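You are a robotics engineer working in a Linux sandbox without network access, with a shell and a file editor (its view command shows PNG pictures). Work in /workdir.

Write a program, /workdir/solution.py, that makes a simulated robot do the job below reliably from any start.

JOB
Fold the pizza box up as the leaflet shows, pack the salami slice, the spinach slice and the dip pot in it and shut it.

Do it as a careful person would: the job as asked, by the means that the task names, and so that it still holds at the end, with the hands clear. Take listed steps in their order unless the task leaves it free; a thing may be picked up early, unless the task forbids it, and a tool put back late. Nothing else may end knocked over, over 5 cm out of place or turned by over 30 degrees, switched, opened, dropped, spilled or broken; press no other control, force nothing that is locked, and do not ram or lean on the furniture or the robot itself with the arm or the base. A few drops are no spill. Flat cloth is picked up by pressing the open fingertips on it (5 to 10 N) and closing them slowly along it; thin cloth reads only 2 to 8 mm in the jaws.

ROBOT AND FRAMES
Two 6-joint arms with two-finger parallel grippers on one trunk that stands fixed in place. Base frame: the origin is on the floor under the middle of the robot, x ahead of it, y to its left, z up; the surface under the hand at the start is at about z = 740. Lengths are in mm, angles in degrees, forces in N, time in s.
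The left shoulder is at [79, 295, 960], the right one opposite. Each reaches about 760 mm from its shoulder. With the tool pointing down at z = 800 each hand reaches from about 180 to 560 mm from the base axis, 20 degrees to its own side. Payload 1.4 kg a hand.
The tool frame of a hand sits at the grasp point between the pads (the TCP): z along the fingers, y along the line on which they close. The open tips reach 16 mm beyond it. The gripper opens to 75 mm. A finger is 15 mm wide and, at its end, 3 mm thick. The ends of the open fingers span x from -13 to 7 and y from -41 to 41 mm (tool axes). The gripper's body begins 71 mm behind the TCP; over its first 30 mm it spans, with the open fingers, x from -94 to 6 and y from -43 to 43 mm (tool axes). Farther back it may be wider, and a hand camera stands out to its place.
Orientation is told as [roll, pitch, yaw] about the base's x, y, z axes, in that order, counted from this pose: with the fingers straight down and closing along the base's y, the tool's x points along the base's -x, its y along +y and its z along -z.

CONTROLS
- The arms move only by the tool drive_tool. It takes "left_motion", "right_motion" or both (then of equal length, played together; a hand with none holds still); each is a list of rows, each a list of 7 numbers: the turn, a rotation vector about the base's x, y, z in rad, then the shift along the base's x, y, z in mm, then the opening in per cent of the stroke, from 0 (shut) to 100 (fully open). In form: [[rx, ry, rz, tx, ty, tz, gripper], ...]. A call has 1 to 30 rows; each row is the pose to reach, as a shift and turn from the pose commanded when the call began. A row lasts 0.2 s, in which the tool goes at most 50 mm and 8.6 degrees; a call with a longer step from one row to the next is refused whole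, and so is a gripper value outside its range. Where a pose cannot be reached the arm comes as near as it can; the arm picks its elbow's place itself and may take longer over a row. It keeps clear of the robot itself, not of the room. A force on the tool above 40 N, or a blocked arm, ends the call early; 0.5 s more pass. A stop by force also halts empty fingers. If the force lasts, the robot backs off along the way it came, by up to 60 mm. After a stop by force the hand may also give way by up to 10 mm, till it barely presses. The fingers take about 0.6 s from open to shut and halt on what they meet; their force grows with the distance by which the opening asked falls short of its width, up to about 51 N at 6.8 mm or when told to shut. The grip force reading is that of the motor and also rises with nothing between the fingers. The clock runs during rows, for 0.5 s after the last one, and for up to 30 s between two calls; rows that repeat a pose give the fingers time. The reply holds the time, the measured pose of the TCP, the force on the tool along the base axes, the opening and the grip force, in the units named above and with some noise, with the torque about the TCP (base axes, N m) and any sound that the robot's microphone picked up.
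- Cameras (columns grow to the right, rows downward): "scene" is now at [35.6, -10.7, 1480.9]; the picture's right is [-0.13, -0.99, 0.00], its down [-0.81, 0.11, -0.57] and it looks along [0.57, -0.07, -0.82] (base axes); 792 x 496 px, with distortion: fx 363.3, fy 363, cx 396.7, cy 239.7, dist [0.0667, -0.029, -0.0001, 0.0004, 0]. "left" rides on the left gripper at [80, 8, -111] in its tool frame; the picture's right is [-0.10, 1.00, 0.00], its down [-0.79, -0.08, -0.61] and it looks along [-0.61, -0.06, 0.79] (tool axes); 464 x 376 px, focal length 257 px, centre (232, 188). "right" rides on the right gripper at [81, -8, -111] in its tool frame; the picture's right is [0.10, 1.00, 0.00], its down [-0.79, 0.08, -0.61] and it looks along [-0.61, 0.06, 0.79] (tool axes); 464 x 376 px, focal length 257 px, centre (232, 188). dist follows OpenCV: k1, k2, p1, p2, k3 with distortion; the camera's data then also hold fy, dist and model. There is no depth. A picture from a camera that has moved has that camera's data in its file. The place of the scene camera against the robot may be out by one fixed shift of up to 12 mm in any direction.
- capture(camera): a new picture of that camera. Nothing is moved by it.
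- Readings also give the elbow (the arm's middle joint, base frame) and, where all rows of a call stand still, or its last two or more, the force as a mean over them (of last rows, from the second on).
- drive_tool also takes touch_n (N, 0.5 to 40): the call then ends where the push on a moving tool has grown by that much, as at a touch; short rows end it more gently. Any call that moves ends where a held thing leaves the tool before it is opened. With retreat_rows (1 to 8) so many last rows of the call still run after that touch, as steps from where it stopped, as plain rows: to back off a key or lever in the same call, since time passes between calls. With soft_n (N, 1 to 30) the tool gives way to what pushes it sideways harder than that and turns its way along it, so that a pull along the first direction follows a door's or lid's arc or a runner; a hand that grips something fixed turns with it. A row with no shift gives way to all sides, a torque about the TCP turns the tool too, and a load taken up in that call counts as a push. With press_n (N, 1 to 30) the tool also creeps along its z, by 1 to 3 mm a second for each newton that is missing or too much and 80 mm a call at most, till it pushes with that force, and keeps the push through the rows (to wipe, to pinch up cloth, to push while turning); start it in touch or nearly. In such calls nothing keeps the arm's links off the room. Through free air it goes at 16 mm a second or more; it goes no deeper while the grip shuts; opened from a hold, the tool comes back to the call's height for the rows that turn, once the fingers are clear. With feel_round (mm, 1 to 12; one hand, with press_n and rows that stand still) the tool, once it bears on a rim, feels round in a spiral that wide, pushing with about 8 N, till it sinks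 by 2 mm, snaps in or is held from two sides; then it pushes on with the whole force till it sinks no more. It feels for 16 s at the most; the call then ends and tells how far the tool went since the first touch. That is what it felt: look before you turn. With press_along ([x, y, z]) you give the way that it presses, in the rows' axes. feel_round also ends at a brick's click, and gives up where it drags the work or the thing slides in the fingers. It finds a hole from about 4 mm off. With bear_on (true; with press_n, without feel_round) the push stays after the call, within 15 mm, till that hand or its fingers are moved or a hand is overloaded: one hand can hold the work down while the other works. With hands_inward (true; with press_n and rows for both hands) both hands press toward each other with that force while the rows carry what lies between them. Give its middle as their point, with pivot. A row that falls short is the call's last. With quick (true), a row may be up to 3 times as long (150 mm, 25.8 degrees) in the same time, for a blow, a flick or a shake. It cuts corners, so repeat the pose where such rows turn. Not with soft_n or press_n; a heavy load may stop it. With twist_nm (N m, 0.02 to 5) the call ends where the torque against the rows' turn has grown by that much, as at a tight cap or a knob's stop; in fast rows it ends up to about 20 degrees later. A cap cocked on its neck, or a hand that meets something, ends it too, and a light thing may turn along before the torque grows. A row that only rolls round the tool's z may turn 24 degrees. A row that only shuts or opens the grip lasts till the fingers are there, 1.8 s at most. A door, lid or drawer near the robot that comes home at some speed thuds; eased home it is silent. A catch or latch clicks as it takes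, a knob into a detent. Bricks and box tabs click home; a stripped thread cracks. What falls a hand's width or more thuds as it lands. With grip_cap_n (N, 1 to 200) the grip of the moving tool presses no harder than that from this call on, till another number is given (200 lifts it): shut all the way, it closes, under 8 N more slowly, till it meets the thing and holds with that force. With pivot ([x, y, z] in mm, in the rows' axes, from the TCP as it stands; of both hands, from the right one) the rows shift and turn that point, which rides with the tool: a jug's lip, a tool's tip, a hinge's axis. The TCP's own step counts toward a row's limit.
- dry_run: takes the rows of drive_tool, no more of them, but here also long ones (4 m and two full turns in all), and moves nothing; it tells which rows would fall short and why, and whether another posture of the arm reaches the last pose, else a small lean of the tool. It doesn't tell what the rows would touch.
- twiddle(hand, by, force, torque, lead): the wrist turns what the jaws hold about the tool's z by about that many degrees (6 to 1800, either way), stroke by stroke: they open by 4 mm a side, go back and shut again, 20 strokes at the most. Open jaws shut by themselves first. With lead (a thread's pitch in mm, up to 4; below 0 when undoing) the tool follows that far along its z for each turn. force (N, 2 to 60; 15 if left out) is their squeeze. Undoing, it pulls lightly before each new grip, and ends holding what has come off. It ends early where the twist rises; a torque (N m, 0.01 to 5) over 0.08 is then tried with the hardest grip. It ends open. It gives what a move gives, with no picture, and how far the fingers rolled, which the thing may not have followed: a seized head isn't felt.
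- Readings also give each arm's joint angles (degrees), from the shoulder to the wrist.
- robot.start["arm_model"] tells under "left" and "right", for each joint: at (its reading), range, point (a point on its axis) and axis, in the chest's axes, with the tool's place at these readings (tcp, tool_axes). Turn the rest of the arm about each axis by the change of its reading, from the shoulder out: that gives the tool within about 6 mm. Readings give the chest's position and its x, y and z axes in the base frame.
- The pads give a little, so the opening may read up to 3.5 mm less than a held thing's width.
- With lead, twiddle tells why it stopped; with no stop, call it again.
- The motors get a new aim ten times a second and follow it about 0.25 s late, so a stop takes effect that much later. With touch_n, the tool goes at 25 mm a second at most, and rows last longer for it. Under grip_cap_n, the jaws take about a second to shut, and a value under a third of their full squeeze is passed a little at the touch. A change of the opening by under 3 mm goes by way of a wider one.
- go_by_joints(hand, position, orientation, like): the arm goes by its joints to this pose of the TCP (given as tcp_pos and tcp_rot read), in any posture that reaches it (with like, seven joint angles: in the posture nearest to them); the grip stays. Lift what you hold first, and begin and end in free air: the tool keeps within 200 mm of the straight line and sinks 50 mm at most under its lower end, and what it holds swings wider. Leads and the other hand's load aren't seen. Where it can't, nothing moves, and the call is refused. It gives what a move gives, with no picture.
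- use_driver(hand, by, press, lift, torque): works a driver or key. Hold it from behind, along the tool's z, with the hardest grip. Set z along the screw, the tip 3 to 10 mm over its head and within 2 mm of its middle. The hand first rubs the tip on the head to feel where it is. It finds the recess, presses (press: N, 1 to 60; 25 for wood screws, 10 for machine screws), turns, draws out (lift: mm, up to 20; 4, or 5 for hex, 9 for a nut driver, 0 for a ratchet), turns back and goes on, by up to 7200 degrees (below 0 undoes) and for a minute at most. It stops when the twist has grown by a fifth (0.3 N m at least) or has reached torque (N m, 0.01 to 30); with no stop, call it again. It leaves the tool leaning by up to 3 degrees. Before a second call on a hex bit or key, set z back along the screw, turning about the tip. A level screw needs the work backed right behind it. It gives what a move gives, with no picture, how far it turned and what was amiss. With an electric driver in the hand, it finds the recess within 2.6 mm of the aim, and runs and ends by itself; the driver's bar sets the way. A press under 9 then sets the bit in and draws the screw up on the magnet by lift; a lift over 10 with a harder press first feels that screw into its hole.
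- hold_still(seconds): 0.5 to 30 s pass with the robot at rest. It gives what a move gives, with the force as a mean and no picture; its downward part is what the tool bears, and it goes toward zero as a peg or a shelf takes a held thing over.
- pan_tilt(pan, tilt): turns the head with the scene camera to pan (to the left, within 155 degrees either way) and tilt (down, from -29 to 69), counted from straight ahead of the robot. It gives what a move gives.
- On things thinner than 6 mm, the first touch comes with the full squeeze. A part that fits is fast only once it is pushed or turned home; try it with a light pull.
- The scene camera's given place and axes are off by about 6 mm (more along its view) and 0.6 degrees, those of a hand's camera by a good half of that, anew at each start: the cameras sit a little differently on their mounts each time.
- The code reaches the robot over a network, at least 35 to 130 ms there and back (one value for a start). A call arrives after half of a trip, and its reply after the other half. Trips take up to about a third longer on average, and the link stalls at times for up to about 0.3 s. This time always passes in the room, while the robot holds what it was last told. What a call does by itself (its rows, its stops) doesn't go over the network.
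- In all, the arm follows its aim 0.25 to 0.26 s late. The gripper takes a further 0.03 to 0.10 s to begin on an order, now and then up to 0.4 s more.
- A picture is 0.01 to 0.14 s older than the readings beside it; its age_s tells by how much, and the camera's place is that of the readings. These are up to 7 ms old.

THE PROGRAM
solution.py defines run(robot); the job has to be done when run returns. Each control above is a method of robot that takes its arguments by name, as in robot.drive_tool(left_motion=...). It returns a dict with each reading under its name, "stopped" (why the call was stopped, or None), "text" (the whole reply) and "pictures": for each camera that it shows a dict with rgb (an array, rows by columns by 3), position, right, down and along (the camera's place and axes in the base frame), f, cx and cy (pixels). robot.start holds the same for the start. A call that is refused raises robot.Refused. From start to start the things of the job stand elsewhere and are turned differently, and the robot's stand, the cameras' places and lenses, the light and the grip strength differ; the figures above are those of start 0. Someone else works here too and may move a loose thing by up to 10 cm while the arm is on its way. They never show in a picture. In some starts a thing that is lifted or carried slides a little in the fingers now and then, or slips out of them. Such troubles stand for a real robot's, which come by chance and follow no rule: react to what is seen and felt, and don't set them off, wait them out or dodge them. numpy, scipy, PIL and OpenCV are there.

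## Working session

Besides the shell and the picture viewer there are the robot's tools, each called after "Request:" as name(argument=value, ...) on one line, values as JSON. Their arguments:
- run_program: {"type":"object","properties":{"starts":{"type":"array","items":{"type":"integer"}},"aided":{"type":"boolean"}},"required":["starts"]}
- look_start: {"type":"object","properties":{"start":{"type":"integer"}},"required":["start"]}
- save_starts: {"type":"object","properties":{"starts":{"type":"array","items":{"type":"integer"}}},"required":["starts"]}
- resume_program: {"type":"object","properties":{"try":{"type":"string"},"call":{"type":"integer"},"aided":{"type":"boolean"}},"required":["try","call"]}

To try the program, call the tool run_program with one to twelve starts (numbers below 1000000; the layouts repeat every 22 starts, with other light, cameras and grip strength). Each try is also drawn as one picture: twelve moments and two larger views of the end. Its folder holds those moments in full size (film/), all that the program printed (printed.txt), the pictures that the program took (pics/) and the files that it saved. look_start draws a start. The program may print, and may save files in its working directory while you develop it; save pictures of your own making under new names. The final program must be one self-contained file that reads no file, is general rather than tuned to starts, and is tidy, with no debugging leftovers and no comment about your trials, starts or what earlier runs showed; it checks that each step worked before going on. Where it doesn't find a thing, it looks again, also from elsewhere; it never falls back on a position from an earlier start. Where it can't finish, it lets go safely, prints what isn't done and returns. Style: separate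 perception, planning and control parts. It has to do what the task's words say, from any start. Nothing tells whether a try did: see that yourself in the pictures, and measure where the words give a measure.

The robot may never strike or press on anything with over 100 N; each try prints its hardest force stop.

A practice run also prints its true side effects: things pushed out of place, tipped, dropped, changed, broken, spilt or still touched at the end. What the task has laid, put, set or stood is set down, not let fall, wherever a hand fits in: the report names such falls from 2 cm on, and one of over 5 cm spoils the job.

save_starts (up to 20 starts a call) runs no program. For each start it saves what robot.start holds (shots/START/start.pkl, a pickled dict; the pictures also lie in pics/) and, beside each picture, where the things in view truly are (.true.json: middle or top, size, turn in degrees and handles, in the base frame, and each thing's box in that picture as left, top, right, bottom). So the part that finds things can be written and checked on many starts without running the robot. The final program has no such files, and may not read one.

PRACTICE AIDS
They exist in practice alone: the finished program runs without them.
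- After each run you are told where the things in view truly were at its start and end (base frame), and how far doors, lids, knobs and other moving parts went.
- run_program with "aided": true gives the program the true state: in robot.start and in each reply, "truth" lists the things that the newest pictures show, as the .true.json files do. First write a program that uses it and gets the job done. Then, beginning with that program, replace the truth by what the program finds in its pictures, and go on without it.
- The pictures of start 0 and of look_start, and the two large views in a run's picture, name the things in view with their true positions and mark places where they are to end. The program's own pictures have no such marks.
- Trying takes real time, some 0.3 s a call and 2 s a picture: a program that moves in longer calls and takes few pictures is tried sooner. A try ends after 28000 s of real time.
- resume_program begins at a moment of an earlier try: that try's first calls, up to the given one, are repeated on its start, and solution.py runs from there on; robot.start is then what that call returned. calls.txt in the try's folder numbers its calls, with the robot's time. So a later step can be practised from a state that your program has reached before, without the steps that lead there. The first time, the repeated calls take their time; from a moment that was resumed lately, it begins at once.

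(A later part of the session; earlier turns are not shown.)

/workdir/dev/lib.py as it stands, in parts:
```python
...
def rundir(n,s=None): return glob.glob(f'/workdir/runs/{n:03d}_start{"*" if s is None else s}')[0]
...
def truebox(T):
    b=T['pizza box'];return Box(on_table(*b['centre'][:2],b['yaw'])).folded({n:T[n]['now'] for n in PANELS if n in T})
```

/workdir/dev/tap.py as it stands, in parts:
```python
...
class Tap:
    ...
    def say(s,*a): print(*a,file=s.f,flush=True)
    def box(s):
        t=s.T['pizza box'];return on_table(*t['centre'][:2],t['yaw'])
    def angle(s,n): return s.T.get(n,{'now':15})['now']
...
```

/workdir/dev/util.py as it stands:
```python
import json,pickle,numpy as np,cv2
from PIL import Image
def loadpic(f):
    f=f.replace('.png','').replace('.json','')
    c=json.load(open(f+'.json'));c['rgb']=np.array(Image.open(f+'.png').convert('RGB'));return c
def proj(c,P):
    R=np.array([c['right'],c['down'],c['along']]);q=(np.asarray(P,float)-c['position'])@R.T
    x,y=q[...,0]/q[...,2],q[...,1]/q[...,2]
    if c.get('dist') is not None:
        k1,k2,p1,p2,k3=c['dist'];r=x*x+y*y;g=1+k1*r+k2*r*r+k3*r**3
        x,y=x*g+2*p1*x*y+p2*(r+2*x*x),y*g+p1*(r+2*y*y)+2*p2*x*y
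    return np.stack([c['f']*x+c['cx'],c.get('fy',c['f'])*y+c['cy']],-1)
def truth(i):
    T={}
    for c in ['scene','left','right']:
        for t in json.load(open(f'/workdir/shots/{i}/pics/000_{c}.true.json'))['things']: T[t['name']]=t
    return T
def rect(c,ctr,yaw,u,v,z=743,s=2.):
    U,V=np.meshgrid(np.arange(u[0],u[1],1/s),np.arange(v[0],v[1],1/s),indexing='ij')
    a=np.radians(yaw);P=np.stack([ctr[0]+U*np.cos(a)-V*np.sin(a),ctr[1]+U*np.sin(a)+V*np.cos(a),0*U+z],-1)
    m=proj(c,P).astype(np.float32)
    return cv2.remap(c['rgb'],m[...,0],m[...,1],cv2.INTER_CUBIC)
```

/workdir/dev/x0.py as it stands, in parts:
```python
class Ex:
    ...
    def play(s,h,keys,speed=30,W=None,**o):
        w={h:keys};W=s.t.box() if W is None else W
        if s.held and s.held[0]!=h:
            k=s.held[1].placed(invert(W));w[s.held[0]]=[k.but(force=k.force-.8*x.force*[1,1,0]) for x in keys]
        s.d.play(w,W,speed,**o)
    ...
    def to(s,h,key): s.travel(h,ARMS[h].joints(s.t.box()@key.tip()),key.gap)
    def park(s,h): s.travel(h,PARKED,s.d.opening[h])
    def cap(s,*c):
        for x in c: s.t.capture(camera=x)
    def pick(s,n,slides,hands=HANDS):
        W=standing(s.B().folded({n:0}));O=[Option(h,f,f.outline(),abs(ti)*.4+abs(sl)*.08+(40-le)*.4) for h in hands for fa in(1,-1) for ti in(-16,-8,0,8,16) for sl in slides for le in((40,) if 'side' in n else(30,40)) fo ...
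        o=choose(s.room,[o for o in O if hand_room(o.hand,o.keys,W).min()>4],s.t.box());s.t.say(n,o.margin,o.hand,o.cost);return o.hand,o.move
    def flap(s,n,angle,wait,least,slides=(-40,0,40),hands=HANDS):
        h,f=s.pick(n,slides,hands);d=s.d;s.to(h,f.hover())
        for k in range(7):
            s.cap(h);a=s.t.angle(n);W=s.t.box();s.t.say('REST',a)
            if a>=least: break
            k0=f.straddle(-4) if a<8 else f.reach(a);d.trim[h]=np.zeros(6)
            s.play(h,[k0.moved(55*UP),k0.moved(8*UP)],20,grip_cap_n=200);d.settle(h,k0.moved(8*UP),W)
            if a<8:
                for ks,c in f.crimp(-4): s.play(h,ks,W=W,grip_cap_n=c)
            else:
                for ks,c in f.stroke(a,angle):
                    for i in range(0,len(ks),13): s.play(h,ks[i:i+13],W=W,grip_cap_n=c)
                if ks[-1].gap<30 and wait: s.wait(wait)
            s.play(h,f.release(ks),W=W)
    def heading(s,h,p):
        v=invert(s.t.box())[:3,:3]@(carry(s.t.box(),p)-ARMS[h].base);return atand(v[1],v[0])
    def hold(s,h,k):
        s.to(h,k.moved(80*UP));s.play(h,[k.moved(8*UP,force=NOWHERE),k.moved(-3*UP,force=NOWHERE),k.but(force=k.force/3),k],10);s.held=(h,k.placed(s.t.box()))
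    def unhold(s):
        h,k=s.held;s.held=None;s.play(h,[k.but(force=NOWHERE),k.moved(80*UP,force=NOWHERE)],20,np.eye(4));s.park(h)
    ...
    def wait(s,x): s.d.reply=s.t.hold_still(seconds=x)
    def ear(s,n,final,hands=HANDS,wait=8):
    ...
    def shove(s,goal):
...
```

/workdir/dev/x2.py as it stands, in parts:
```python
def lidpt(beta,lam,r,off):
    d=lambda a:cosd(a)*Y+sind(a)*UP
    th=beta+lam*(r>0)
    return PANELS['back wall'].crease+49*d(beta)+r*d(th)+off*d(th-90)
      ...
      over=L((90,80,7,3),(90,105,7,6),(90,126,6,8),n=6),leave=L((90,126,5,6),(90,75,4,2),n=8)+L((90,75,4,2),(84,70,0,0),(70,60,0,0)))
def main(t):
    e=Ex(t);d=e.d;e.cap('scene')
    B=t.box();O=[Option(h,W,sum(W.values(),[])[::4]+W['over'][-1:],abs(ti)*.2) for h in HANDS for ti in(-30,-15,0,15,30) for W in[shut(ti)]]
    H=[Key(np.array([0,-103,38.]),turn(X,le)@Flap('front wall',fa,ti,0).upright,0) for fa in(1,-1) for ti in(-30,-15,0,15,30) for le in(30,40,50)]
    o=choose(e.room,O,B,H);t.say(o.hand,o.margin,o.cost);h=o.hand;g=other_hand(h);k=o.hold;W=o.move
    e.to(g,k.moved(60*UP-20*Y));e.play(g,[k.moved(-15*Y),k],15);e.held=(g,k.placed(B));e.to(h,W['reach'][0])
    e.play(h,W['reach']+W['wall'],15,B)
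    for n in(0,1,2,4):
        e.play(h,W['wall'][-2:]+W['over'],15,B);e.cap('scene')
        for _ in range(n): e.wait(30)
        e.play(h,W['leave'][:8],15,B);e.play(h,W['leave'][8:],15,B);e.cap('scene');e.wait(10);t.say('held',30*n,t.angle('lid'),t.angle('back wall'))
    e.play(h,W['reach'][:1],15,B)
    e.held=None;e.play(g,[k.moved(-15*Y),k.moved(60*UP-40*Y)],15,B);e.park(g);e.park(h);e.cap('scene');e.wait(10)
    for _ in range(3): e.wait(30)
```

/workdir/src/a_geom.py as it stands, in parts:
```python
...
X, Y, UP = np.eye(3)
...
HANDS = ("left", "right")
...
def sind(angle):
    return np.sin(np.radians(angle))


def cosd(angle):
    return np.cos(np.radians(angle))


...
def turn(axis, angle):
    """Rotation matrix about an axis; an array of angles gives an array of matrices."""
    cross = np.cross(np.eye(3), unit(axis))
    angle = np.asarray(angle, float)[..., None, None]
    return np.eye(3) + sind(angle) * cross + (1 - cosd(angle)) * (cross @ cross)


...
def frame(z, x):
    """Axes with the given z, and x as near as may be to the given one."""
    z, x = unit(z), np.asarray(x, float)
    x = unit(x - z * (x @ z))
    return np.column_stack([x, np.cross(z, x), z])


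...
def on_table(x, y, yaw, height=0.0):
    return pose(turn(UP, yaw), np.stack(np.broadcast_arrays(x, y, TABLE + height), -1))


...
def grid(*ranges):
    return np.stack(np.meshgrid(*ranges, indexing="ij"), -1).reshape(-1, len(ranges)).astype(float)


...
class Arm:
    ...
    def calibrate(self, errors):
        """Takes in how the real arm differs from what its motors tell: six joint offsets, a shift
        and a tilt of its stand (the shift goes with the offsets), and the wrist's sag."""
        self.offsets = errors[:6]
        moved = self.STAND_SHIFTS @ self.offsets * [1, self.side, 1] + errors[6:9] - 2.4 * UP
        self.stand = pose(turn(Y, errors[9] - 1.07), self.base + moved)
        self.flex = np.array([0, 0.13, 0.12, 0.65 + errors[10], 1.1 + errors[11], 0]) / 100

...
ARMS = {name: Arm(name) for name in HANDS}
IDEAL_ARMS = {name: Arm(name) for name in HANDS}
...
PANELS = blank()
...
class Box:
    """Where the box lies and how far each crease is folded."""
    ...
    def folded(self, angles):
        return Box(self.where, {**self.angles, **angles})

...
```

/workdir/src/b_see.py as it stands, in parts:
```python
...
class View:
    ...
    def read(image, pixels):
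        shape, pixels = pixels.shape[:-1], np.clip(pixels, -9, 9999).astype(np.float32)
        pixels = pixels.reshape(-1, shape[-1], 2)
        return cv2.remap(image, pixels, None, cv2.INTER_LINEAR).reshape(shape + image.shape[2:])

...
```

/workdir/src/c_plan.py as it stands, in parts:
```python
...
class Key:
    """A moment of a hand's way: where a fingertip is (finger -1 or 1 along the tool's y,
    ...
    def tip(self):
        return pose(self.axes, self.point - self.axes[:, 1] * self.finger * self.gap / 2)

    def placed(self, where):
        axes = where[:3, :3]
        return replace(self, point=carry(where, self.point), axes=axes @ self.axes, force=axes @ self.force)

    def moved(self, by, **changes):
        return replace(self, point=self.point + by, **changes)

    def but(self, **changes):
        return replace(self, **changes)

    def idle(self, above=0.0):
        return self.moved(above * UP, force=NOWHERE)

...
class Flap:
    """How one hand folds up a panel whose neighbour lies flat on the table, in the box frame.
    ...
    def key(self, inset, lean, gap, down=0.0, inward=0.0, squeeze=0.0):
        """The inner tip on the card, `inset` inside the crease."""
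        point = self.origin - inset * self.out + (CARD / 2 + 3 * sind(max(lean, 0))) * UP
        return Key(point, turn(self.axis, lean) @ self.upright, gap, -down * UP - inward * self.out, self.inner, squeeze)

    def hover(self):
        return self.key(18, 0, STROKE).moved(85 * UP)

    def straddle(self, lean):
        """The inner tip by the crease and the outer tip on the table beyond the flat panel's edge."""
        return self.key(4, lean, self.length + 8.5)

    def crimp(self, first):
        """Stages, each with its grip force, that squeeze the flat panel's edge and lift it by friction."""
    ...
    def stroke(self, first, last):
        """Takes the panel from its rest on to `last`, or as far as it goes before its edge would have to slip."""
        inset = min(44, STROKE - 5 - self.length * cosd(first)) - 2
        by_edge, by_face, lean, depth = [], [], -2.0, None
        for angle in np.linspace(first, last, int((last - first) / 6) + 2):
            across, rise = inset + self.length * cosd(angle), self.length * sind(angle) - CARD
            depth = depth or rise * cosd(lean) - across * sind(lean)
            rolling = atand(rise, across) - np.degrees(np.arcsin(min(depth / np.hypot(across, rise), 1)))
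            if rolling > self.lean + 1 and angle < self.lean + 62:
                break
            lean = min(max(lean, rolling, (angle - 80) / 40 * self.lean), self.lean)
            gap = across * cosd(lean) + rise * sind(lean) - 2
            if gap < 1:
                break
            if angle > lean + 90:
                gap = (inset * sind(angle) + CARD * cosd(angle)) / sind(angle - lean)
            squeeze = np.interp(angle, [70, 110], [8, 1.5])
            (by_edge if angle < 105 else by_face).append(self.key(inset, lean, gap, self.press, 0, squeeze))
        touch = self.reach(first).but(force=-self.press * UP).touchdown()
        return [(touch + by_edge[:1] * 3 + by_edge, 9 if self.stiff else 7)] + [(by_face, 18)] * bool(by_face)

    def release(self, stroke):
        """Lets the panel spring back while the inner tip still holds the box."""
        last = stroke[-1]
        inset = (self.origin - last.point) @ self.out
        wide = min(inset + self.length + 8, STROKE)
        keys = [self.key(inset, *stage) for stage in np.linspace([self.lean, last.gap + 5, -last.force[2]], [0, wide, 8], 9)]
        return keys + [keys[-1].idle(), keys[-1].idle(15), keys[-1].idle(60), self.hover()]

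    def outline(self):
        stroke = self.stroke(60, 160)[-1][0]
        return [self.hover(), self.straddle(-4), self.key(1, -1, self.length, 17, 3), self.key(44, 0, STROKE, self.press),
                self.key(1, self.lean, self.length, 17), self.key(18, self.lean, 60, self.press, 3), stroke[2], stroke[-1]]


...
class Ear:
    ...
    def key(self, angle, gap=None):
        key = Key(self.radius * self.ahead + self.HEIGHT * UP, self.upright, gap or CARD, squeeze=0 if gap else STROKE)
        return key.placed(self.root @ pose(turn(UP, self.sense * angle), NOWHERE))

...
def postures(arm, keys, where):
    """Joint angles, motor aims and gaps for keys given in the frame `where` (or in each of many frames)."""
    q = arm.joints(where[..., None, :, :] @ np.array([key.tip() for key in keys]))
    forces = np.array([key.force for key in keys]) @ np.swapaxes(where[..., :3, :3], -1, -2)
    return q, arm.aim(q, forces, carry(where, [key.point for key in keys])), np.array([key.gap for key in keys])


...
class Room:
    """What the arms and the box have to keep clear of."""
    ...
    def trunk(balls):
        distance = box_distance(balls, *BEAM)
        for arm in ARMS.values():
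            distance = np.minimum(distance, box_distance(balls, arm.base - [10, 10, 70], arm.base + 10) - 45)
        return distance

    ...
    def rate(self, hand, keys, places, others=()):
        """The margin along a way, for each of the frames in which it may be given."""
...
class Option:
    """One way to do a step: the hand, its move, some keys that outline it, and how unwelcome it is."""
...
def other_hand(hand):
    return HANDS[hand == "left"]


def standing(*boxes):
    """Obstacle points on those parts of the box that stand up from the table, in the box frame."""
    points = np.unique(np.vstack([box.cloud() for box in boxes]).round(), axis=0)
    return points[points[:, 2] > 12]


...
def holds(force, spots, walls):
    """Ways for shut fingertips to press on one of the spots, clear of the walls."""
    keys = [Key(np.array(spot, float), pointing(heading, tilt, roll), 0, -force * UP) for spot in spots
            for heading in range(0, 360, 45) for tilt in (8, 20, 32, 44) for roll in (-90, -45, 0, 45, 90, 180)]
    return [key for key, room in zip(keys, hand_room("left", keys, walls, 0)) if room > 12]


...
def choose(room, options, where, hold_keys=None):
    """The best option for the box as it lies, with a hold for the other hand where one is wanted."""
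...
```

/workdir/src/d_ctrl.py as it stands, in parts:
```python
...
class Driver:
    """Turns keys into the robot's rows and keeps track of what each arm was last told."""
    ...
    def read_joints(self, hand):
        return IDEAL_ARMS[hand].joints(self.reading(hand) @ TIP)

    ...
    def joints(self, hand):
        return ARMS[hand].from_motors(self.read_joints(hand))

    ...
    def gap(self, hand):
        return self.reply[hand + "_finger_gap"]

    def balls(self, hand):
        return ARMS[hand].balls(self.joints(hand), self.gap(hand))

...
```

```bash
cd /workdir/dev; python3 - <<'E'
s=open('x2.py').read()
a=s.index('def main')
s=s[:a]+'''def sweepA(f,lean):
    K=[Key(lidpt(0,th,183.5,0)+5*Y-np.interp(th,[0,15,50],[1,5,8])*UP,turn(X,lean)@f.upright,0,-Y*np.interp(th,[0,10,30,90],[4.5,4,2,1.3])-UP*np.interp(th,[0,1],[1.5,0])) for th in [0,0,0,0,1,2,4,6,9,12,16,20]+list(range(25,56,5))]
    return [K[0].idle(70).moved(14*Y),K[0].idle(6).moved(14*Y),K[0].idle(-1).moved(12*Y),K[0].idle(-1)]+K+[k.idle() for k in K[:-9:-1]]+[K[-8].idle(10).moved(25*Y)]
def main(t):
    e=Ex(t);d=e.d;e.cap('scene','left')
    for n,a in(('left side',89),('right side',89),('front wall',89),('wall top',85),('inner wall',94),('left front ear',90),('right front ear',90),('right lid wing',81)): t.T.setdefault(n,{'now':a})
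    e.flap('lid flap',108,0,50,(-25,0,25),['left']);e.flap('left lid wing',128,0,62,(-25,0,25),['left']);e.park('left');e.cap('scene')
    e.ear('left back ear',148);e.ear('right back ear',148);e.cap('scene')
    B=t.box();box=Box(B).folded({n:90 for n in PANELS if n not in('floor','lid','back wall') and 'tab' not in n}).folded({'lid flap':56})
    O=[Option(h,K,K[::5]+K[-1:],abs(ti)*.2+(le+24)*.3) for h in HANDS for fa in(1,-1) for ti in(-15,0,15) for le in(-60,-52) for K in[sweepA(Flap('back wall',fa,ti,0),le)]]
    H=holds(14,grid((-50,0,50),(-20,0,20),[3]),standing(box,box.folded({'back wall':92,'lid':32})))
    o=choose(e.room,O,B,H);t.say(o.hand,o.margin,o.cost)
'''
open('x2.py','w').write(s)
E
./mk x0 x2; grep -c . ../runs/055_start2/calls.txt; python3 -c "
import pickle;print(len(pickle.load(open('/workdir/runs/055_start2/log.pkl','rb'))))"; tail -1 ../runs/055_start2/calls.txt
```

```text
262
85
262 652.2 s drive_tool
```

```bash
cd /workdir/dev; cat > x2.py <<'E'
def lidpt(beta,lam,r,off):
    d=lambda a:cosd(a)*Y+sind(a)*UP
    th=beta+lam*(r>0)
    return PANELS['back wall'].crease+49*d(beta)+r*d(th)+off*d(th-90)
def sweepB(f,le0,le1):
    def K(beta,lam,r,lean,F,fy=0,off=3):
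        th=beta+lam*(r>0);n=cosd(th+90)*Y+sind(th+90)*UP
        return Key(lidpt(beta,lam,r,off),turn(X,lean)@f.upright,0,n*F-fy*Y)
    def L(*c,n=4):
        c=[x+(0,3)[len(x)-5:] for x in c];return [K(*x) for a,b in zip(c,c[1:]) for x in np.linspace(a,b,n+1)[1:]]
    k=K(0,0,222,-42,0,0,-7);z=K(40,0,-10,le0,0,0,15)
    return dict(reach=[k.moved(60*UP),k],lift=L((0,0,215,-42,0,0,-2),(0,0,187,-42,0,2,-1),(0,12,186,-42,0,2,1),(0,30,168,-42,0),(0,45,150,-48,0),(0,62,130,le0,0),(0,62,9,le0,1)),
      one=L((0,62,9,le0,4),(25,50,9,le0,6),(55,45,7,le0,6),(84,42,3,le1,6)),back=L((84,42,3,le1,3),(35,40,5,le0,0))+[z.moved(30*Y),z.moved(90*Y+20*UP),z.moved(130*Y+120*UP)])
def shut(ti):
    def K(beta,el,fy,fz,off=1.5):
        d=lambda a:cosd(a)*Y+sind(a)*UP;A=frame(-d(el)*cosd(ti)+X*sind(ti),d(el-90))
        return Key(lidpt(beta,0,1,off)-A@[-9,0,-10],A,0,np.array([0,-fy,-fz*1.]))
    def L(*c,n=4): return [K(*x) for a,b in zip(c,c[1:]) for x in np.linspace(a,b,n+1)[1:]]
    k=K(36,42,0,0,6)
    return dict(reach=[k.moved(80*Y+80*UP),k.moved(40*Y+5*UP),k],wall=L((38,42,0,0),(65,55,4,1),(90,80,7,3)),
      over=L((90,80,7,3),(90,98,7,5),(87,98,0,0)),down=L((87,98,0,0),(87,113,0,2)),home=L((87,113,0,2),(87,126,0,5)),leave=L((87,126,0,0),(87,100,0,0),n=6)+[K(87,100,0,0,o) for o in(4,10,20)]+[K(87,90,0,0,30).moved(60*UP)])
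def main(t):
    e=Ex(t);d=e.d;e.cap('scene','left')
    for n,a in(('left side',89),('right side',89),('front wall',89),('wall top',85),('inner wall',94),('left front ear',90),('right front ear',90),('right lid wing',81),('back wall',0)): t.T.setdefault(n,{'now':a})
    def go(h,W,B,*names):
        for n in names:
            t.say(n);K=W[n]
            for i in range(0,len(K),3): e.play(h,K[i:i+3],15,B)
    if t.angle('lid flap')<40:
        e.flap('lid flap',108,0,50,(-25,0,25),['left']);e.flap('left lid wing',128,0,62,(-25,0,25),['left']);e.park('left');e.cap('scene')
        e.ear('left back ear',148);e.ear('right back ear',148);e.cap('scene')
    B=t.box();box=Box(B).folded({n:90 for n in PANELS if n not in('floor','lid','back wall') and 'tab' not in n}).folded({'lid flap':56})
    if t.angle('back wall')<20:
        O=[Option(h,W,W['reach']+sum(W.values(),[])[::4]+W['back'][-1:],abs(ti)*.2) for h in HANDS for fa in(1,-1) for ti in(-30,-15,0,15,30) for W in[sweepB(Flap('back wall',fa,ti,0),-52,-35)]]
        H=holds(14,grid((-50,0,50),(-20,0,20),[3]),standing(box,box.folded({'back wall':84,'lid':42})))
        o=choose(e.room,O,B,H);t.say('RAISE',o.hand,o.margin,o.cost);h=o.hand
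        e.hold(other_hand(h),o.hold);e.to(h,o.move['reach'][0]);go(h,o.move,B,*o.move);e.unhold();e.cap(h,'scene')
    B=t.box();O=[Option(h,W,sum(W.values(),[])[:22:4]+W['down'][-1:],abs(ti)*.2) for h in HANDS for ti in(-30,-15,0,15,30) for W in[shut(ti)]]
    H=[Key(np.array([0,-103,38.]),turn(X,le)@Flap('front wall',fa,ti,0).upright,0) for fa in(1,-1) for ti in(-30,-15,0,15,30) for le in(55,)]
    o=choose(e.room,O,B,H);t.say('SHUT',o.hand,o.margin,o.cost);h=o.hand;g=other_hand(h);k=o.hold;W=o.move
    e.to(g,k.moved(60*UP-20*Y));e.play(g,[k.moved(-15*Y),k],15);e.held=(g,k.placed(B));e.to(h,W['reach'][0]);go(h,W,B,'reach','wall','over');e.held=None
    at=lambda y,z,F=0:k.but(point=np.array([0,y,z*1.]),force=F*Y)
    for K in([at(-125,45),at(-125,90)],[at(-95,90)],[at(-78,90,2)]): e.play(g,K,10,B);e.cap(g)
    for x,z in zip(W['down'],(84,77,70,63)): d.play({h:[x],g:[at(-82,z,2)]},B)
    e.cap(g,'scene');e.play(g,[at(-100,66),at(-150,100)],10,B);go(h,W,B,'home');e.cap(g,'scene');e.wait(20);go(h,W,B,'leave')
    e.park(g);e.park(h);e.cap('scene')
    for _ in range(4): e.wait(30)
E
./mk x0 x2; python3 mock.py 55 10 | grep -v REST | head -40
```

```text
lid flap 12.600504765359716 left 0.0
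 left lid wing 10.58949124942437 left 0.0
 left back ear 0 95 left 5.485949064721552 2.0
 left back ear 52.25000000000001 148 left 11.37266578059748 2.0
 right back ear 0 148 left 12.06155588407497 0.0
 RAISE left 1.355359211401936 0.0
 reach
 lift
 one
 back
 SHUT left 14.0 3.0
 reach
 wall
 over
 home
 leave
 mock done
```

Request:
resume_program(try="055_start2", call=188, aided=true)

```text
start 2: the program ran to its end; ended at 598 s after 66 calls; force stops 0; side effects: pizza box lid is still touched; picture: runs/064_start2/film.png
truly, at the start (base frame, mm): pizza box middle [393.0, 113.0, 741.0], turned 47.0 degrees; salami slice middle [577.0, -106.0, 760.0], turned -117.0 degrees; pizza box inside top [391.0, 114.0, 743.0], turned 47.0 degrees; spinach slice middle [655.0, -151.0, 760.0], turned -123.0 degrees; dip pot middle [734.0, -191.0, 762.0], turned -110.0 degrees; pizza box left front ear middle [402.0, -56.0, 741.0], turned to -0.0 degrees (shut 90.0, open 0.0); pizza box left back ear middle [225.0, 111.0, 741.0], turned to 0.0 degrees (shut 90.0, open 0.0); pizza box left side middle [313.0, 28.0, 741.0], turned to 0.0 degrees (shut 90.0, open 0.0); pizza box back wall middle [304.0, 196.0, 741.0], turned to -0.0 degrees (shut 90.0, open 0.0); pizza box left lid wing middle [144.0, 200.0, 741.0], turned to 0.0 degrees (shut 90.0, open 0.0); pizza box inner wall middle [521.0, -8.0, 741.0], turned to 0.0 degrees (shut 90.0, open 0.0); pizza box wall top middle [501.0, 10.0, 741.0], turned to -0.0 degrees (shut 90.0, open 0.0); pizza box front wall middle [481.0, 30.0, 741.0], turned to -0.0 degrees (shut 90.0, open 0.0); pizza box lid middle [220.0, 275.0, 741.0], turned to 0.0 degrees (shut 90.0, open 0.0); pizza box right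 back ear middle [384.0, 280.0, 741.0], turned to 0.0 degrees (shut 90.0, open 0.0); pizza box right side middle [472.0, 197.0, 741.0], turned to 0.0 degrees (shut 90.0, open 0.0)
truly, at the end (base frame, mm): pizza box middle [423.0, -19.0, 742.0], turned 19.0 degrees; salami slice middle [577.0, -106.0, 760.0], turned -117.0 degrees; pizza box inside top [422.0, -17.0, 743.0], turned 19.0 degrees; spinach slice middle [655.0, -151.0, 760.0], turned -123.0 degrees; dip pot middle [734.0, -191.0, 762.0], turned -110.0 degrees; pizza box left lid wing middle [247.0, 176.0, 749.0], turned to 23.2 degrees (shut 90.0, open 0.0); pizza box lid middle [347.0, 206.0, 741.0], turned to 0.2 degrees (shut 90.0, open 0.0); pizza box lid flap middle [315.0, 302.0, 759.0], turned to 60.7 degrees (shut 90.0, open 0.0); pizza box left back ear middle [297.0, 66.0, 766.0], turned to -0.6 degrees (shut 90.0, open 0.0); pizza box back wall middle [384.0, 96.0, 742.0], turned to -0.2 degrees (shut 90.0, open 0.0); pizza box right lid wing middle [432.0, 238.0, 760.0], turned to 80.3 degrees (shut 90.0, open 0.0); pizza box right back ear middle [474.0, 125.0, 766.0], turned to -5.0 degrees (shut 90.0, open 0.0); pizza box left side middle [336.0, -48.0, 766.0], turned to 88.9 degrees (shut 90.0, open 0.0); pizza box right side middle [510.0, 10.0, 766.0], turned to 89.0 degrees (shut 90.0, open 0.0); pizza box inner wall middle [451.0, -104.0, 767.0], turned to 94.1 degrees (shut 90.0, open 0.0); pizza box wall top middle [453.0, -108.0, 791.0], turned to 85.0 degrees (shut 90.0, open 0.0)
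truly, parts that move: pizza box left front ear turns from 90 (shut) to 0 (open) degrees: -0 at the start, -0 to 89.6 on the way, 89.6 at the end; pizza box left back ear turns from 90 (shut) to 0 (open) degrees: 0 at the start, -0.7 to 0 on the way, -0.6 at the end; pizza box left side turns from 90 (shut) to 0 (open) degrees: 0 at the start, 0 to 89 on the way, 88.9 at the end; pizza box back wall turns from 90 (shut) to 0 (open) degrees: -0 at the start, -0.2 to -0 on the way, -0.2 at the end; pizza box left lid wing turns from 90 (shut) to 0 (open) degrees: 0 at the start, 0 to 50.8 on the way, 23.2 at the end; pizza box inner wall turns from 90 (shut) to 0 (open) degrees: 0 at the start, 0 to 94.1 on the way, 94.1 at the end; pizza box wall top turns from 90 (shut) to 0 (open) degrees: -0 at the start, -0 to 85.1 on the way, 85 at the end; pizza box front wall turns from 90 (shut) to 0 (open) degrees: -0 at the start, -0 to 89.4 on the way, 89.4 at the end
```

```bash
cd /workdir/dev; ./lg | sed 's/g0\/[0-9]* //g' > /tmp/l; grep -E "REST|^[a-z]" /tmp/l | head -20 | tr '\n' ';'; sed -n '/RAISE/,$p' /tmp/l | sed 's/ r F[-0-9,]* @[-0-9,]*,[0-3] / /' | grep -E "=|^[a-zA-Z/]|heard|reach"
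```

```text
lid flap 12.600504765359716 left 0.0;REST 0.2;REST 9.3;REST 32.5;REST 60.9;left lid wing 12.043394099762697 left 0.0;REST 0.2;REST 7.3;REST 20.1;
```

```bash
tail -32 /tmp/l
```

```text
37 l g50/0 F-1,0,2 @-106,249,13
38 l g50/0 F-1,3,2 @-107,252,9
39 l g50/0 F-2,2,2 @-107,249,8
40 l g50/0 F1,-1,-2 @-108,249,9
41 l g50/0 F1,-1,-2 @-108,251,9
42 l g50/0 F2,0,16 @-109,249,1
43 l g42/6 F-1,0,15 @-107,248,1 pb=422,-16,19
44 l g42/14 F-4,0,16 @-107,248,2 llw=2
45 l g42/14 F-5,1,15 @-106,248,3 llw=4
46 l g42/13 F-4,1,15 @-106,247,4 llw=8
47 l g15/0 F-2,2,16 @-91,247,7 pb=422,-17,19 llw=7
48 l g75/0 F-1,-1,1 @-103,251,90 pb=421,-17,20
REST 7.3
50 l g50/0 F1,0,1 @-107,248,15
51 l g50/0 F-1,1,1 @-109,251,9
52 l g50/0 F0,0,-2 @-107,250,9
53 l g49/0 F2,2,19 @-108,247,1
54 l g39/10 F0,-1,16 @-106,247,1 pb=420,-17,20 llw=8
55 l g39/10 F-5,1,19 @-105,247,2 llw=9
56 l g39/14 F-5,0,19 @-105,247,3 llw=11
57 l g39/14 F-4,0,17 @-104,247,4 llw=15
58 l g37/9 F-1,0,18 @-97,246,14 llw=51
59 l g75/0 F0,0,-2 @-104,250,85 llw=20
REST 20.1
61 l g75/0 F-3,2,1 @-91,249,15
62 l g75/0 F-2,2,2 @-93,251,9
63 l g75/0 F0,1,0 @-93,251,9
64 l g75/0 F1,1,1 @-93,249,10
65 l g60/8 F0,0,16 @-93,249,7 pb=420,-18,20 llw=30
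66 l g33/0 F-2,1,0 @-98,251,25 pb=423,-19,19 llw=23 stopped in row 11 (left hand): the held thing left the tool; the commanded pose is now the measured one
TROUBLE a move ended early: stopped in row 11 (left hand): the held thing left the tool; the commanded pose is now the measured one
```

```bash
cd /workdir/dev; python3 - <<'E'
s=open('x0.py').read()
a=s.index('            if a<8:');b=s.index('    def heading')
s=s[:a]+'''            try:
                for ks,c in (f.crimp(-4) if a<28 else f.stroke(a,angle)): s.play(h,ks,W=W,grip_cap_n=c)
                if ks[-1].gap<30 and wait: s.wait(wait)
            except Trouble as x: s.t.say('slip',x)
            s.play(h,f.release(ks),W=W)
'''+s[b:]
s=s.replace("if a<8 else","if a<28 else").replace("range(7)","range(10)")
open('x0.py','w').write(s)
s=open('../src/c_plan.py').read()
s=s.replace("self.key(4, lean, self.length + 8.5)","self.key(6, lean, self.length + 11)").replace("[70, 110], [8, 1.5]","[50, 70, 110], [14, 8, 1.5]")
open('../src/c_plan.py','w').write(s)
E
./mk x0 x2
```

```text
(no output)
```

Request:
resume_program(try="055_start2", call=188, aided=true)

```text
start 2: the program ran to its end; ended at 617 s after 82 calls; force stops 0; side effects: pizza box lid is still touched; picture: runs/065_start2/film.png
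truly, at the start (base frame, mm): pizza box middle [393.0, 113.0, 741.0], turned 47.0 degrees; salami slice middle [577.0, -106.0, 760.0], turned -117.0 degrees; pizza box inside top [391.0, 114.0, 743.0], turned 47.0 degrees; spinach slice middle [655.0, -151.0, 760.0], turned -123.0 degrees; dip pot middle [734.0, -191.0, 762.0], turned -110.0 degrees; pizza box left front ear middle [402.0, -56.0, 741.0], turned to -0.0 degrees (shut 90.0, open 0.0); pizza box left back ear middle [225.0, 111.0, 741.0], turned to 0.0 degrees (shut 90.0, open 0.0); pizza box left side middle [313.0, 28.0, 741.0], turned to 0.0 degrees (shut 90.0, open 0.0); pizza box back wall middle [304.0, 196.0, 741.0], turned to -0.0 degrees (shut 90.0, open 0.0); pizza box left lid wing middle [144.0, 200.0, 741.0], turned to 0.0 degrees (shut 90.0, open 0.0); pizza box inner wall middle [521.0, -8.0, 741.0], turned to 0.0 degrees (shut 90.0, open 0.0); pizza box wall top middle [501.0, 10.0, 741.0], turned to -0.0 degrees (shut 90.0, open 0.0); pizza box front wall middle [481.0, 30.0, 741.0], turned to -0.0 degrees (shut 90.0, open 0.0); pizza box lid middle [220.0, 275.0, 741.0], turned to 0.0 degrees (shut 90.0, open 0.0); pizza box right back ear middle [384.0, 280.0, 741.0], turned to 0.0 degrees (shut 90.0, open 0.0); pizza box right side middle [472.0, 197.0, 741.0], turned to 0.0 degrees (shut 90.0, open 0.0)
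truly, at the end (base frame, mm): pizza box middle [416.0, 0.0, 742.0], turned 19.0 degrees; salami slice middle [577.0, -106.0, 760.0], turned -117.0 degrees; pizza box inside top [415.0, 2.0, 743.0], turned 19.0 degrees; spinach slice middle [655.0, -151.0, 760.0], turned -123.0 degrees; dip pot middle [734.0, -191.0, 762.0], turned -110.0 degrees; pizza box left lid wing middle [236.0, 191.0, 744.0], turned to 7.6 degrees (shut 90.0, open 0.0); pizza box lid middle [337.0, 224.0, 741.0], turned to 0.1 degrees (shut 90.0, open 0.0); pizza box left back ear middle [289.0, 83.0, 766.0], turned to -0.6 degrees (shut 90.0, open 0.0); pizza box lid flap middle [303.0, 319.0, 759.0], turned to 59.2 degrees (shut 90.0, open 0.0); pizza box back wall middle [375.0, 114.0, 742.0], turned to -0.1 degrees (shut 90.0, open 0.0); pizza box right lid wing middle [421.0, 257.0, 760.0], turned to 78.7 degrees (shut 90.0, open 0.0); pizza box right back ear middle [464.0, 145.0, 766.0], turned to -4.9 degrees (shut 90.0, open 0.0); pizza box left side middle [329.0, -31.0, 766.0], turned to 88.9 degrees (shut 90.0, open 0.0); pizza box right side middle [502.0, 31.0, 766.0], turned to 89.0 degrees (shut 90.0, open 0.0); pizza box inner wall middle [446.0, -85.0, 767.0], turned to 94.1 degrees (shut 90.0, open 0.0); pizza box wall top middle [447.0, -88.0, 791.0], turned to 85.0 degrees (shut 90.0, open 0.0)
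truly, parts that move: pizza box left front ear turns from 90 (shut) to 0 (open) degrees: -0 at the start, -0 to 89.6 on the way, 89.6 at the end; pizza box left back ear turns from 90 (shut) to 0 (open) degrees: 0 at the start, -0.7 to 0 on the way, -0.6 at the end; pizza box left side turns from 90 (shut) to 0 (open) degrees: 0 at the start, 0 to 89 on the way, 88.9 at the end; pizza box back wall turns from 90 (shut) to 0 (open) degrees: -0 at the start, -0.1 to -0 on the way, -0.1 at the end; pizza box left lid wing turns from 90 (shut) to 0 (open) degrees: 0 at the start, 0 to 7.7 on the way, 7.6 at the end; pizza box inner wall turns from 90 (shut) to 0 (open) degrees: 0 at the start, 0 to 94.1 on the way, 94.1 at the end; pizza box wall top turns from 90 (shut) to 0 (open) degrees: -0 at the start, -0 to 85.1 on the way, 85 at the end; pizza box front wall turns from 90 (shut) to 0 (open) degrees: -0 at the start, -0 to 89.4 on the way, 89.4 at the end
```

```bash
cd /workdir/dev; ./lg | sed 's/g0\/[0-9]* //g' > /tmp/l; grep -E "REST|^[a-z]" /tmp/l | head -20 | tr '\n' ';'; sed -n '/RAISE/,$p' /tmp/l | sed 's/ r F[-0-9,]* @[-0-9,]*,[0-3] / /' | grep -E "=|^[a-zA-Z/]|heard|reach"; tail -3 /tmp/l
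```

```text
lid flap 12.460809682809003 left 0.0;REST 0.2;REST 11.1;REST 19.0;REST 27.8;REST 35.5;REST 59.2;left lid wing 9.14401983832224 left 0.0;REST 0.2;REST 7.6;slip a move ended early: out of reach;82 l g56/0 F1,-1,24 @-111,249,4 left hand out of reach, approached as far as the arm can: row 13 (row 13: the arm would meet the robot's body; short by 3.0 mm and 4.0 degrees)
TROUBLE a move ended early: out of reach
```

```bash
cd /workdir/dev; python3 - <<'E'
s=open('x0.py').read()
s=s.replace("            if a>=least: break\n","""            if a>=least: break
            if s.room.rate(h,f.outline(),W[None])[0]<6: s.park(h);s.shove(on_table(428,-12,16));s.park('right');s.cap('scene');h,f=s.pick(n,slides,hands);s.to(h,f.hover());s.cap(h);W=s.t.box()
""")
open('x0.py','w').write(s)
E
./mk x0 x2
```

```text
(no output)
```

Request:
resume_program(try="055_start2", call=188, aided=true)

```text
start 2: the program ran to its end; ended at 598 s after 70 calls; force stops 0; side effects: pizza box lid is still touched; picture: runs/066_start2/film.png
truly, at the start (base frame, mm): pizza box middle [393.0, 113.0, 741.0], turned 47.0 degrees; salami slice middle [577.0, -106.0, 760.0], turned -117.0 degrees; pizza box inside top [391.0, 114.0, 743.0], turned 47.0 degrees; spinach slice middle [655.0, -151.0, 760.0], turned -123.0 degrees; dip pot middle [734.0, -191.0, 762.0], turned -110.0 degrees; pizza box left front ear middle [402.0, -56.0, 741.0], turned to -0.0 degrees (shut 90.0, open 0.0); pizza box left back ear middle [225.0, 111.0, 741.0], turned to 0.0 degrees (shut 90.0, open 0.0); pizza box left side middle [313.0, 28.0, 741.0], turned to 0.0 degrees (shut 90.0, open 0.0); pizza box back wall middle [304.0, 196.0, 741.0], turned to -0.0 degrees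 (shut 90.0, open 0.0); pizza box left lid wing middle [144.0, 200.0, 741.0], turned to 0.0 degrees (shut 90.0, open 0.0); pizza box inner wall middle [521.0, -8.0, 741.0], turned to 0.0 degrees (shut 90.0, open 0.0); pizza box wall top middle [501.0, 10.0, 741.0], turned to -0.0 degrees (shut 90.0, open 0.0); pizza box front wall middle [481.0, 30.0, 741.0], turned to -0.0 degrees (shut 90.0, open 0.0); pizza box lid middle [220.0, 275.0, 741.0], turned to 0.0 degrees (shut 90.0, open 0.0); pizza box right back ear middle [384.0, 280.0, 741.0], turned to 0.0 degrees (shut 90.0, open 0.0); pizza box right side middle [472.0, 197.0, 741.0], turned to 0.0 degrees (shut 90.0, open 0.0)
truly, at the end (base frame, mm): pizza box middle [418.0, 1.0, 742.0], turned 19.0 degrees; salami slice middle [577.0, -106.0, 760.0], turned -117.0 degrees; pizza box inside top [417.0, 2.0, 743.0], turned 19.0 degrees; spinach slice middle [655.0, -151.0, 760.0], turned -123.0 degrees; dip pot middle [734.0, -191.0, 762.0], turned -110.0 degrees; pizza box left lid wing middle [238.0, 193.0, 742.0], turned to 0.4 degrees (shut 90.0, open 0.0); pizza box lid middle [340.0, 225.0, 741.0], turned to 0.1 degrees (shut 90.0, open 0.0); pizza box left back ear middle [291.0, 85.0, 766.0], turned to -0.7 degrees (shut 90.0, open 0.0); pizza box lid flap middle [307.0, 321.0, 759.0], turned to 59.1 degrees (shut 90.0, open 0.0); pizza box back wall middle [378.0, 115.0, 742.0], turned to -0.1 degrees (shut 90.0, open 0.0); pizza box right lid wing middle [425.0, 258.0, 760.0], turned to 77.7 degrees (shut 90.0, open 0.0); pizza box right back ear middle [467.0, 146.0, 766.0], turned to -5.0 degrees (shut 90.0, open 0.0); pizza box left side middle [331.0, -29.0, 766.0], turned to 88.9 degrees (shut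 90.0, open 0.0); pizza box right side middle [504.0, 31.0, 766.0], turned to 89.0 degrees (shut 90.0, open 0.0); pizza box inner wall middle [447.0, -84.0, 767.0], turned to 94.1 degrees (shut 90.0, open 0.0); pizza box wall top middle [448.0, -88.0, 791.0], turned to 85.0 degrees (shut 90.0, open 0.0)
truly, parts that move: pizza box left front ear turns from 90 (shut) to 0 (open) degrees: -0 at the start, -0 to 89.6 on the way, 89.6 at the end; pizza box left back ear turns from 90 (shut) to 0 (open) degrees: 0 at the start, -0.7 to 0 on the way, -0.7 at the end; pizza box left side turns from 90 (shut) to 0 (open) degrees: 0 at the start, 0 to 89 on the way, 88.9 at the end; pizza box back wall turns from 90 (shut) to 0 (open) degrees: -0 at the start, -0.1 to -0 on the way, -0.1 at the end; pizza box left lid wing turns from 90 (shut) to 0 (open) degrees: 0 at the start, 0 to 0.4 on the way, 0.4 at the end; pizza box inner wall turns from 90 (shut) to 0 (open) degrees: 0 at the start, 0 to 94.1 on the way, 94.1 at the end; pizza box wall top turns from 90 (shut) to 0 (open) degrees: -0 at the start, -0 to 85.1 on the way, 85 at the end; pizza box front wall turns from 90 (shut) to 0 (open) degrees: -0 at the start, -0 to 89.4 on the way, 89.4 at the end
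```

```bash
cd /workdir/dev; ./lg | sed 's/g0\/[0-9]* //g' > /tmp/l; grep -E "REST|^[a-z]" /tmp/l | head -24 | tr '\n' ';'; sed -n '/RAISE/,$p' /tmp/l | sed 's/ r F[-0-9,]* @[-0-9,]*,[0-3] / /' | grep -E "=|^[a-zA-Z/]|heard|reach"; tail -3 /tmp/l
```

```text
lid flap 12.460809682809003 left 0.0;REST 0.2;REST 6.3;REST 16.4;REST 26.9;REST 33.9;REST 59.1;left lid wing 9.624777697628957 left 0.0;REST 0.2;slip a move ended early: out of reach;70 l g56/0 F2,-3,24 @-107,251,3 left hand out of reach, approached as far as the arm can: row 13 (row 13: the arm would meet the robot's body; short by 3.0 mm and 4.0 degrees)
TROUBLE a move ended early: out of reach
```

```bash
cd /workdir/dev; tail -14 /tmp/l | cut -c1-220; cat > /tmp/q.py <<'E'
exec(open('/workdir/dev/lib.py').read())
L=pickle.load(open(rundir(66)+'/log.pkl','rb'))
for e in L[-4:]:
    d=Driver.__new__(Driver);d.reply=e['o'];q=d.read_joints('left');a=IDEAL_ARMS['left'];b=a.balls(q,d.gap('left'));c=Room.trunk(b)-a.radii;print(q,c.min(),c.argmin(),b[c.argmin()],len(a.shape))
E
python3 /tmp/q.py
```

```text
61 l g32/0 F-1,3,17 @1,305,10 lf=115
62 l g75/0 F2,-1,-1 @1,345,87 lf=59
REST 59.1
left lid wing 9.624777697628957 left 0.0
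64 l g75/0 F2,0,2 @-104,251,91
REST 0.2
66 l g52/0 F0,0,0 @-105,249,13
67 l g52/0 F0,0,1 @-107,252,8
68 l g52/0 F-1,3,1 @-107,250,8
69 l g51/0 F3,-1,16 @-108,248,2 left hand out of reach, approached as far as the arm can: row 6 (row 6: the arm would meet the robot's body; short by 4.0 mm and 1.0 degrees)
slip a move ended early: out of reach
70 l g56/0 F2,-3,24 @-107,251,3 left hand out of reach, approached as far as the arm can: row 13 (row 13: the arm would meet the robot's body; short by 3.0 mm and 4.0 degrees)
TROUBLE a move ended early: out of reach

[ 37.24  15.24 145.36  19.13  91.14 -33.57] 21.808792767170388 8 [195.81 187.29 820.74] 29
[ 37.67  15.33 145.24  18.95  91.48 -32.94] 21.996649518249285 8 [196.   185.54 820.48] 29
[ 37.72  17.03 145.3   17.16  90.98 -32.78] 22.247501748471308 8 [196.25 183.94 814.18] 29
[ 33.85  20.09 140.39  23.88  86.63 -36.51] 28.689705867363614 8 [202.69 186.21 819.96] 29
```

```bash
cd /workdir/dev; cat > /tmp/q.py <<'E'
exec(open('/workdir/dev/lib.py').read())
L=pickle.load(open(rundir(66)+'/log.pkl','rb'));a=ARMS['left'];a.calibrate(np.array([0.22, 0.38, -0.12, -1.37, 1.27, -0.15, 0.85, -0.62, 1.34, -0.23, 0.0, 0.0]))
W=truebox(L[65]['T']).where
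for fa in(1,-1):
  f=Flap('left lid wing',fa,0,0);g=a.joints(W@f.straddle(-4).moved(8*UP).tip());tr=np.zeros(6)
  if abs(g[5]+33)>10: continue
  for e in L[66:68]:
    d=Driver.__new__(Driver);d.reply=e['o'];tr=np.clip(tr+g-d.joints('left'),-1.5,1.5);print(tr)
  q,aim,gap=postures(a,f.crimp(-4)[0][0][-1:],W)
  for x in(aim,aim+tr):
    b=IDEAL_ARMS['left'].balls(x,gap)[0];c=Room.trunk(b)-a.radii;i=np.argsort(c)[:4];print(x,c[i],i,b[i],b[26])
E
python3 /tmp/q.py
```

```text
[ 0.56  1.11  0.11 -0.54  0.34  0.59]
[ 0.83  1.04 -0.11 -0.52  0.51  0.99]
[[ 37.56  19.5  146.98  15.58  85.82 -32.84]] [ 5.87 14.65 14.72 16.93] [ 8 20 26  4] [[179.87 184.63 805.33]
 [188.65 189.04 826.6 ]
 [194.72 290.33 859.63]
 [182.15 187.32 780.98]] [194.72 290.33 859.63]
[[ 38.38  20.53 146.87  15.06  86.33 -31.85]] [ 4.05 12.67 12.83 15.45] [ 8 26 20 10] [[178.05 183.1  802.16]
 [192.67 288.15 857.79]
 [186.83 187.27 823.48]
 [189.45 151.08 800.07]] [192.67 288.15 857.79]
```

```bash
cd /workdir/dev; cat s3.py s4.py; grep -n "class Flap" -A75 c_plan_old.txt | sed -n 18,70p
```

```text
from lib import *
REF=np.array([[4,-39.5,-1.5],[4,39.5,-1.5]])
def views(R):
    S=shots(R);out=[]
    for h in HANDS:
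        SS=[x for x in S if x[0]==h]
        V=[View(c,invert(d.reading(h)@TIP)@campose(c)) for hh,c,e,d in SS];v=V[1]
        px=find_fingertips(V,v.project(REF));c0=v.camera.copy()
        def f(x): v.camera=shift(x)@c0;return (v.project(REF)-px).ravel()
        mount=shift(least_squares(f,np.zeros(3)).x)@c0
        for v,(_,c,e,d) in list(zip(V,SS))[1:]:
            tip=d.tip(h);v.camera=tip@mount;v.hide_hand(tip,75);o='left' if h=='right' else 'right'
            v.hide_balls(d.balls(o),ARMS[o].radii);v.hide(grid(*[np.linspace(a,b,9) for a,b in BEAM.T]))
            v.q=d.read_joints(h);v.h=h;v.mount=mount;out.append(v)
    return out,S[-1][2]['T']
if __name__=='__main__':
  D={};ims=[]
  for i in map(int,sys.argv[1:]):
    V,T=views(rundir(51,i));tb=truebox(T);t0=time.time()
    b=tb;print(i,'coarse',apart(b.where,tb.where),round(time.time()-t0,1));D[i]=[]
    for v in V:
        t0=time.time();b1=search_place([v],b,50,8);c0=v.camera.copy();p=v.land(v.centre,TABLE)
        model=lambda x:(shift(x[:3])@about(p,from_vector(x[3:]))@c0,b1)
        x,S,n=fit_outline(v,model,np.array([10,10,15,4,4,4.]),(12,6,3));n=np.sum(list(n.values()),0)
        print(' ',v.h[0],n,x.round(1),np.sqrt(np.diag(np.linalg.inv(S+np.eye(6)*.01))),round(time.time()-t0,1))
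        D[i].append(dict(h=v.h,q=v.q,mount=v.mount,rel=invert(b1.where)@v.camera,S=S,p=carry(invert(b1.where),p),R=b1.where[:3,:3],true=tb.where,n=n));ims.append(overlay(v,b1))
  sheet(ims[:8],4,.8);pickle.dump(D,open('/tmp/D.pkl','wb'))
from lib import *
D=pickle.load(open('D50.pkl','rb'))
def err(v,cam,B):
    M=invert(B)@cam@invert(v['rel']);return np.r_[v['R']@(carry(M,v['p'])-v['p']),v['R']@to_vector(M[:3,:3])]
def go(name,sj,sr,st,sbr,sbt,ss,show=0):
  tot=[];X_=[]
  for i,V in D.items():
    for h in HANDS:
      W=[v for v in V if v['h']==h and v['n'][1]>.8*v['n'][0] and v['n'][1]>100];A=ARMS[h]
      for v in W: v['L']=np.linalg.cholesky(v['S']+1e-6*np.eye(6)).T
      sp=np.r_[[sj]*6,[sr]*3,[st]*3,[sbr]*3,[sbt]*3,[ss]*6]
      def res(y):
        x=y*sp;return np.r_[np.concatenate([v['L']@err(v,shift(x[15:18])@about(A.base,from_vector(x[12:15]))@A.forward(v['q']+x[:6]+x[18:]*(v['q']-[30,10,80,80,90,0])/100)@pose(from_vector(x[6:9]),x[9:12])@v['mount'],v['true']) for v in W]),y]
      r=least_squares(res,np.zeros(24));c=(res(r.x)[:-24].reshape(-1,6)**2).sum(1);tot.append([c.sum(),r.x@r.x])
      if show: print(i,h[0],(r.x*sp)[sp>0].round(1),c.round())
  print(name,np.mean(tot,0))
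go('joints+base',2,.4,1,2,10,0,1)
go('joints+baserot',2,.4,1,2,0,0)
go('joints+basetr',2,.4,1,0,10,0)
go('base only',0,.4,1,2,10,0)
49-    def key(self, radius, angle, lean, gap, down=0.0, finger=0, off=0.0, shut=False):
50-        """A tip `radius` from the crease on the panel raised by `angle`, `off` its middle plane."""
51-        point = self.origin + turn(self.axis, angle) @ (radius * self.out + off * UP)
52-        return Key(point, turn(self.axis, lean) @ self.upright, gap, -down * UP, finger * self.outer, shut)
53-
54-    def reach(self):
55-        """Sets the inner tip on the crease and the outer tip on the table beyond the panel's edge."""
56-        touch = self.key(-2, 0, -4, self.length + 7, 0, -1, CARD / 2)
57-        return [touch.moved(75 * UP), touch.moved(8 * UP), touch, touch.but(force=-self.PRESS * UP)]
58-
59-    def crimp(self, leans):
60-        """With the outer pad on the edge, the panel follows the lean."""
61-        keys = [self.key(-1, 0, lean, self.length - 1, self.PRESS, -1, CARD / 2, True) for lean in leans]
62-        return [key.but(force=key.force - self.out * np.interp(lean, [-3, -1, 15, 30], [0, 3, 3, 0]))
63-                for key, lean in zip(keys, leans)]
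64-
65-    def lift(self):
66-        """Stages of the lean, each with its grip force: the inner tip bears more as the edge rises."""
67-        if not self.stiff:
68-            return [(self.crimp([-3] * 5), 8), (self.crimp([-1]), 17), (self.crimp([1]), 17),
69-                    (self.crimp([3, 6, 10, 15, 20, 26, 32, 38] + [44] * 8), 13)]
70-        return [(self.crimp([-3] * 5), 8), (self.crimp([-1]), 17), (self.crimp([1]), 18), (self.crimp([3, 5]), 21),
71-                (self.crimp([7, 9, 11, 13, 16, 20, *np.linspace(25, self.LEAN - 4, 5)]), 23)]
72-
73-    def regrip(self, rest):
74-        """Lets the panel spring back to its rest and straddles it anew, touching nothing."""
75-        loose = [self.key(-1, 0, rest + 6, self.length + 6, 0, -1, 4)] * 3
76-        return self.crimp([self.LEAN - 10, rest + 12, rest + 6]) + loose + [self.key(-7, 0, lean, self.length + 18, 0, -1, 6)
77-                                                                for lean in (rest + 6, rest, 10, 4, 0)]
78-
79-    def stand(self, rest):
80-        """The edge sticks on the outer pad while the jaws shut, which stands the panel up between them."""
81-        depth = min(self.length * sind(rest) - 1, 18)
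82-        keys = [self.key(self.length, angle, 0, max(depth * cosd(angle) / sind(angle) - 2, 4), 4, 1, -CARD / 2)
83-                .moved(-depth * UP) for angle in np.linspace(rest, 72, 10)]
84-        wide = keys[0].moved(10 * self.out, gap=keys[0].gap + 20, force=-UP)
85-        return [wide, wide, keys[0].but(force=-UP)] + keys + [self.pinch(self.length - depth, 84)] * 3
86-
87-    def pinch(self, radius, angle, down=4.0):
88-        return self.key(radius, angle, angle - 90, CARD, down, shut=True)
89-
90-    def bend(self, radius, angle):
91-        """Leans the pinched panel over, then lets the outer tip press it on to `angle`."""
92-        last = min(angle, 90 + self.LEAN)
93-        keys = [self.pinch(radius, a, 4 + (a - 90) / 6) for a in np.linspace(90, last, 8)[1:]]
94-        if not self.stiff:
95-            for a, lean, gap, down in ((150, 44, 14, 7), (158, 30, 24, 9), (168, 14, 32, 12), (176, 2, 34, 14)):
96-                keys.append(self.key(radius, a, lean, gap, down, 1, -CARD / 2))
97-        elif angle > last:
98-            height = radius * sind(angle) - CARD / 2 * (cosd(angle) + 1)
99-            clear = (self.length - radius) * sind(angle - last) + CARD
100-            gap = max(height / sind(self.LEAN) - 2.5, clear)
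101-            low = self.key(radius, angle, self.LEAN, gap, 18, 1, -CARD / 2)
```

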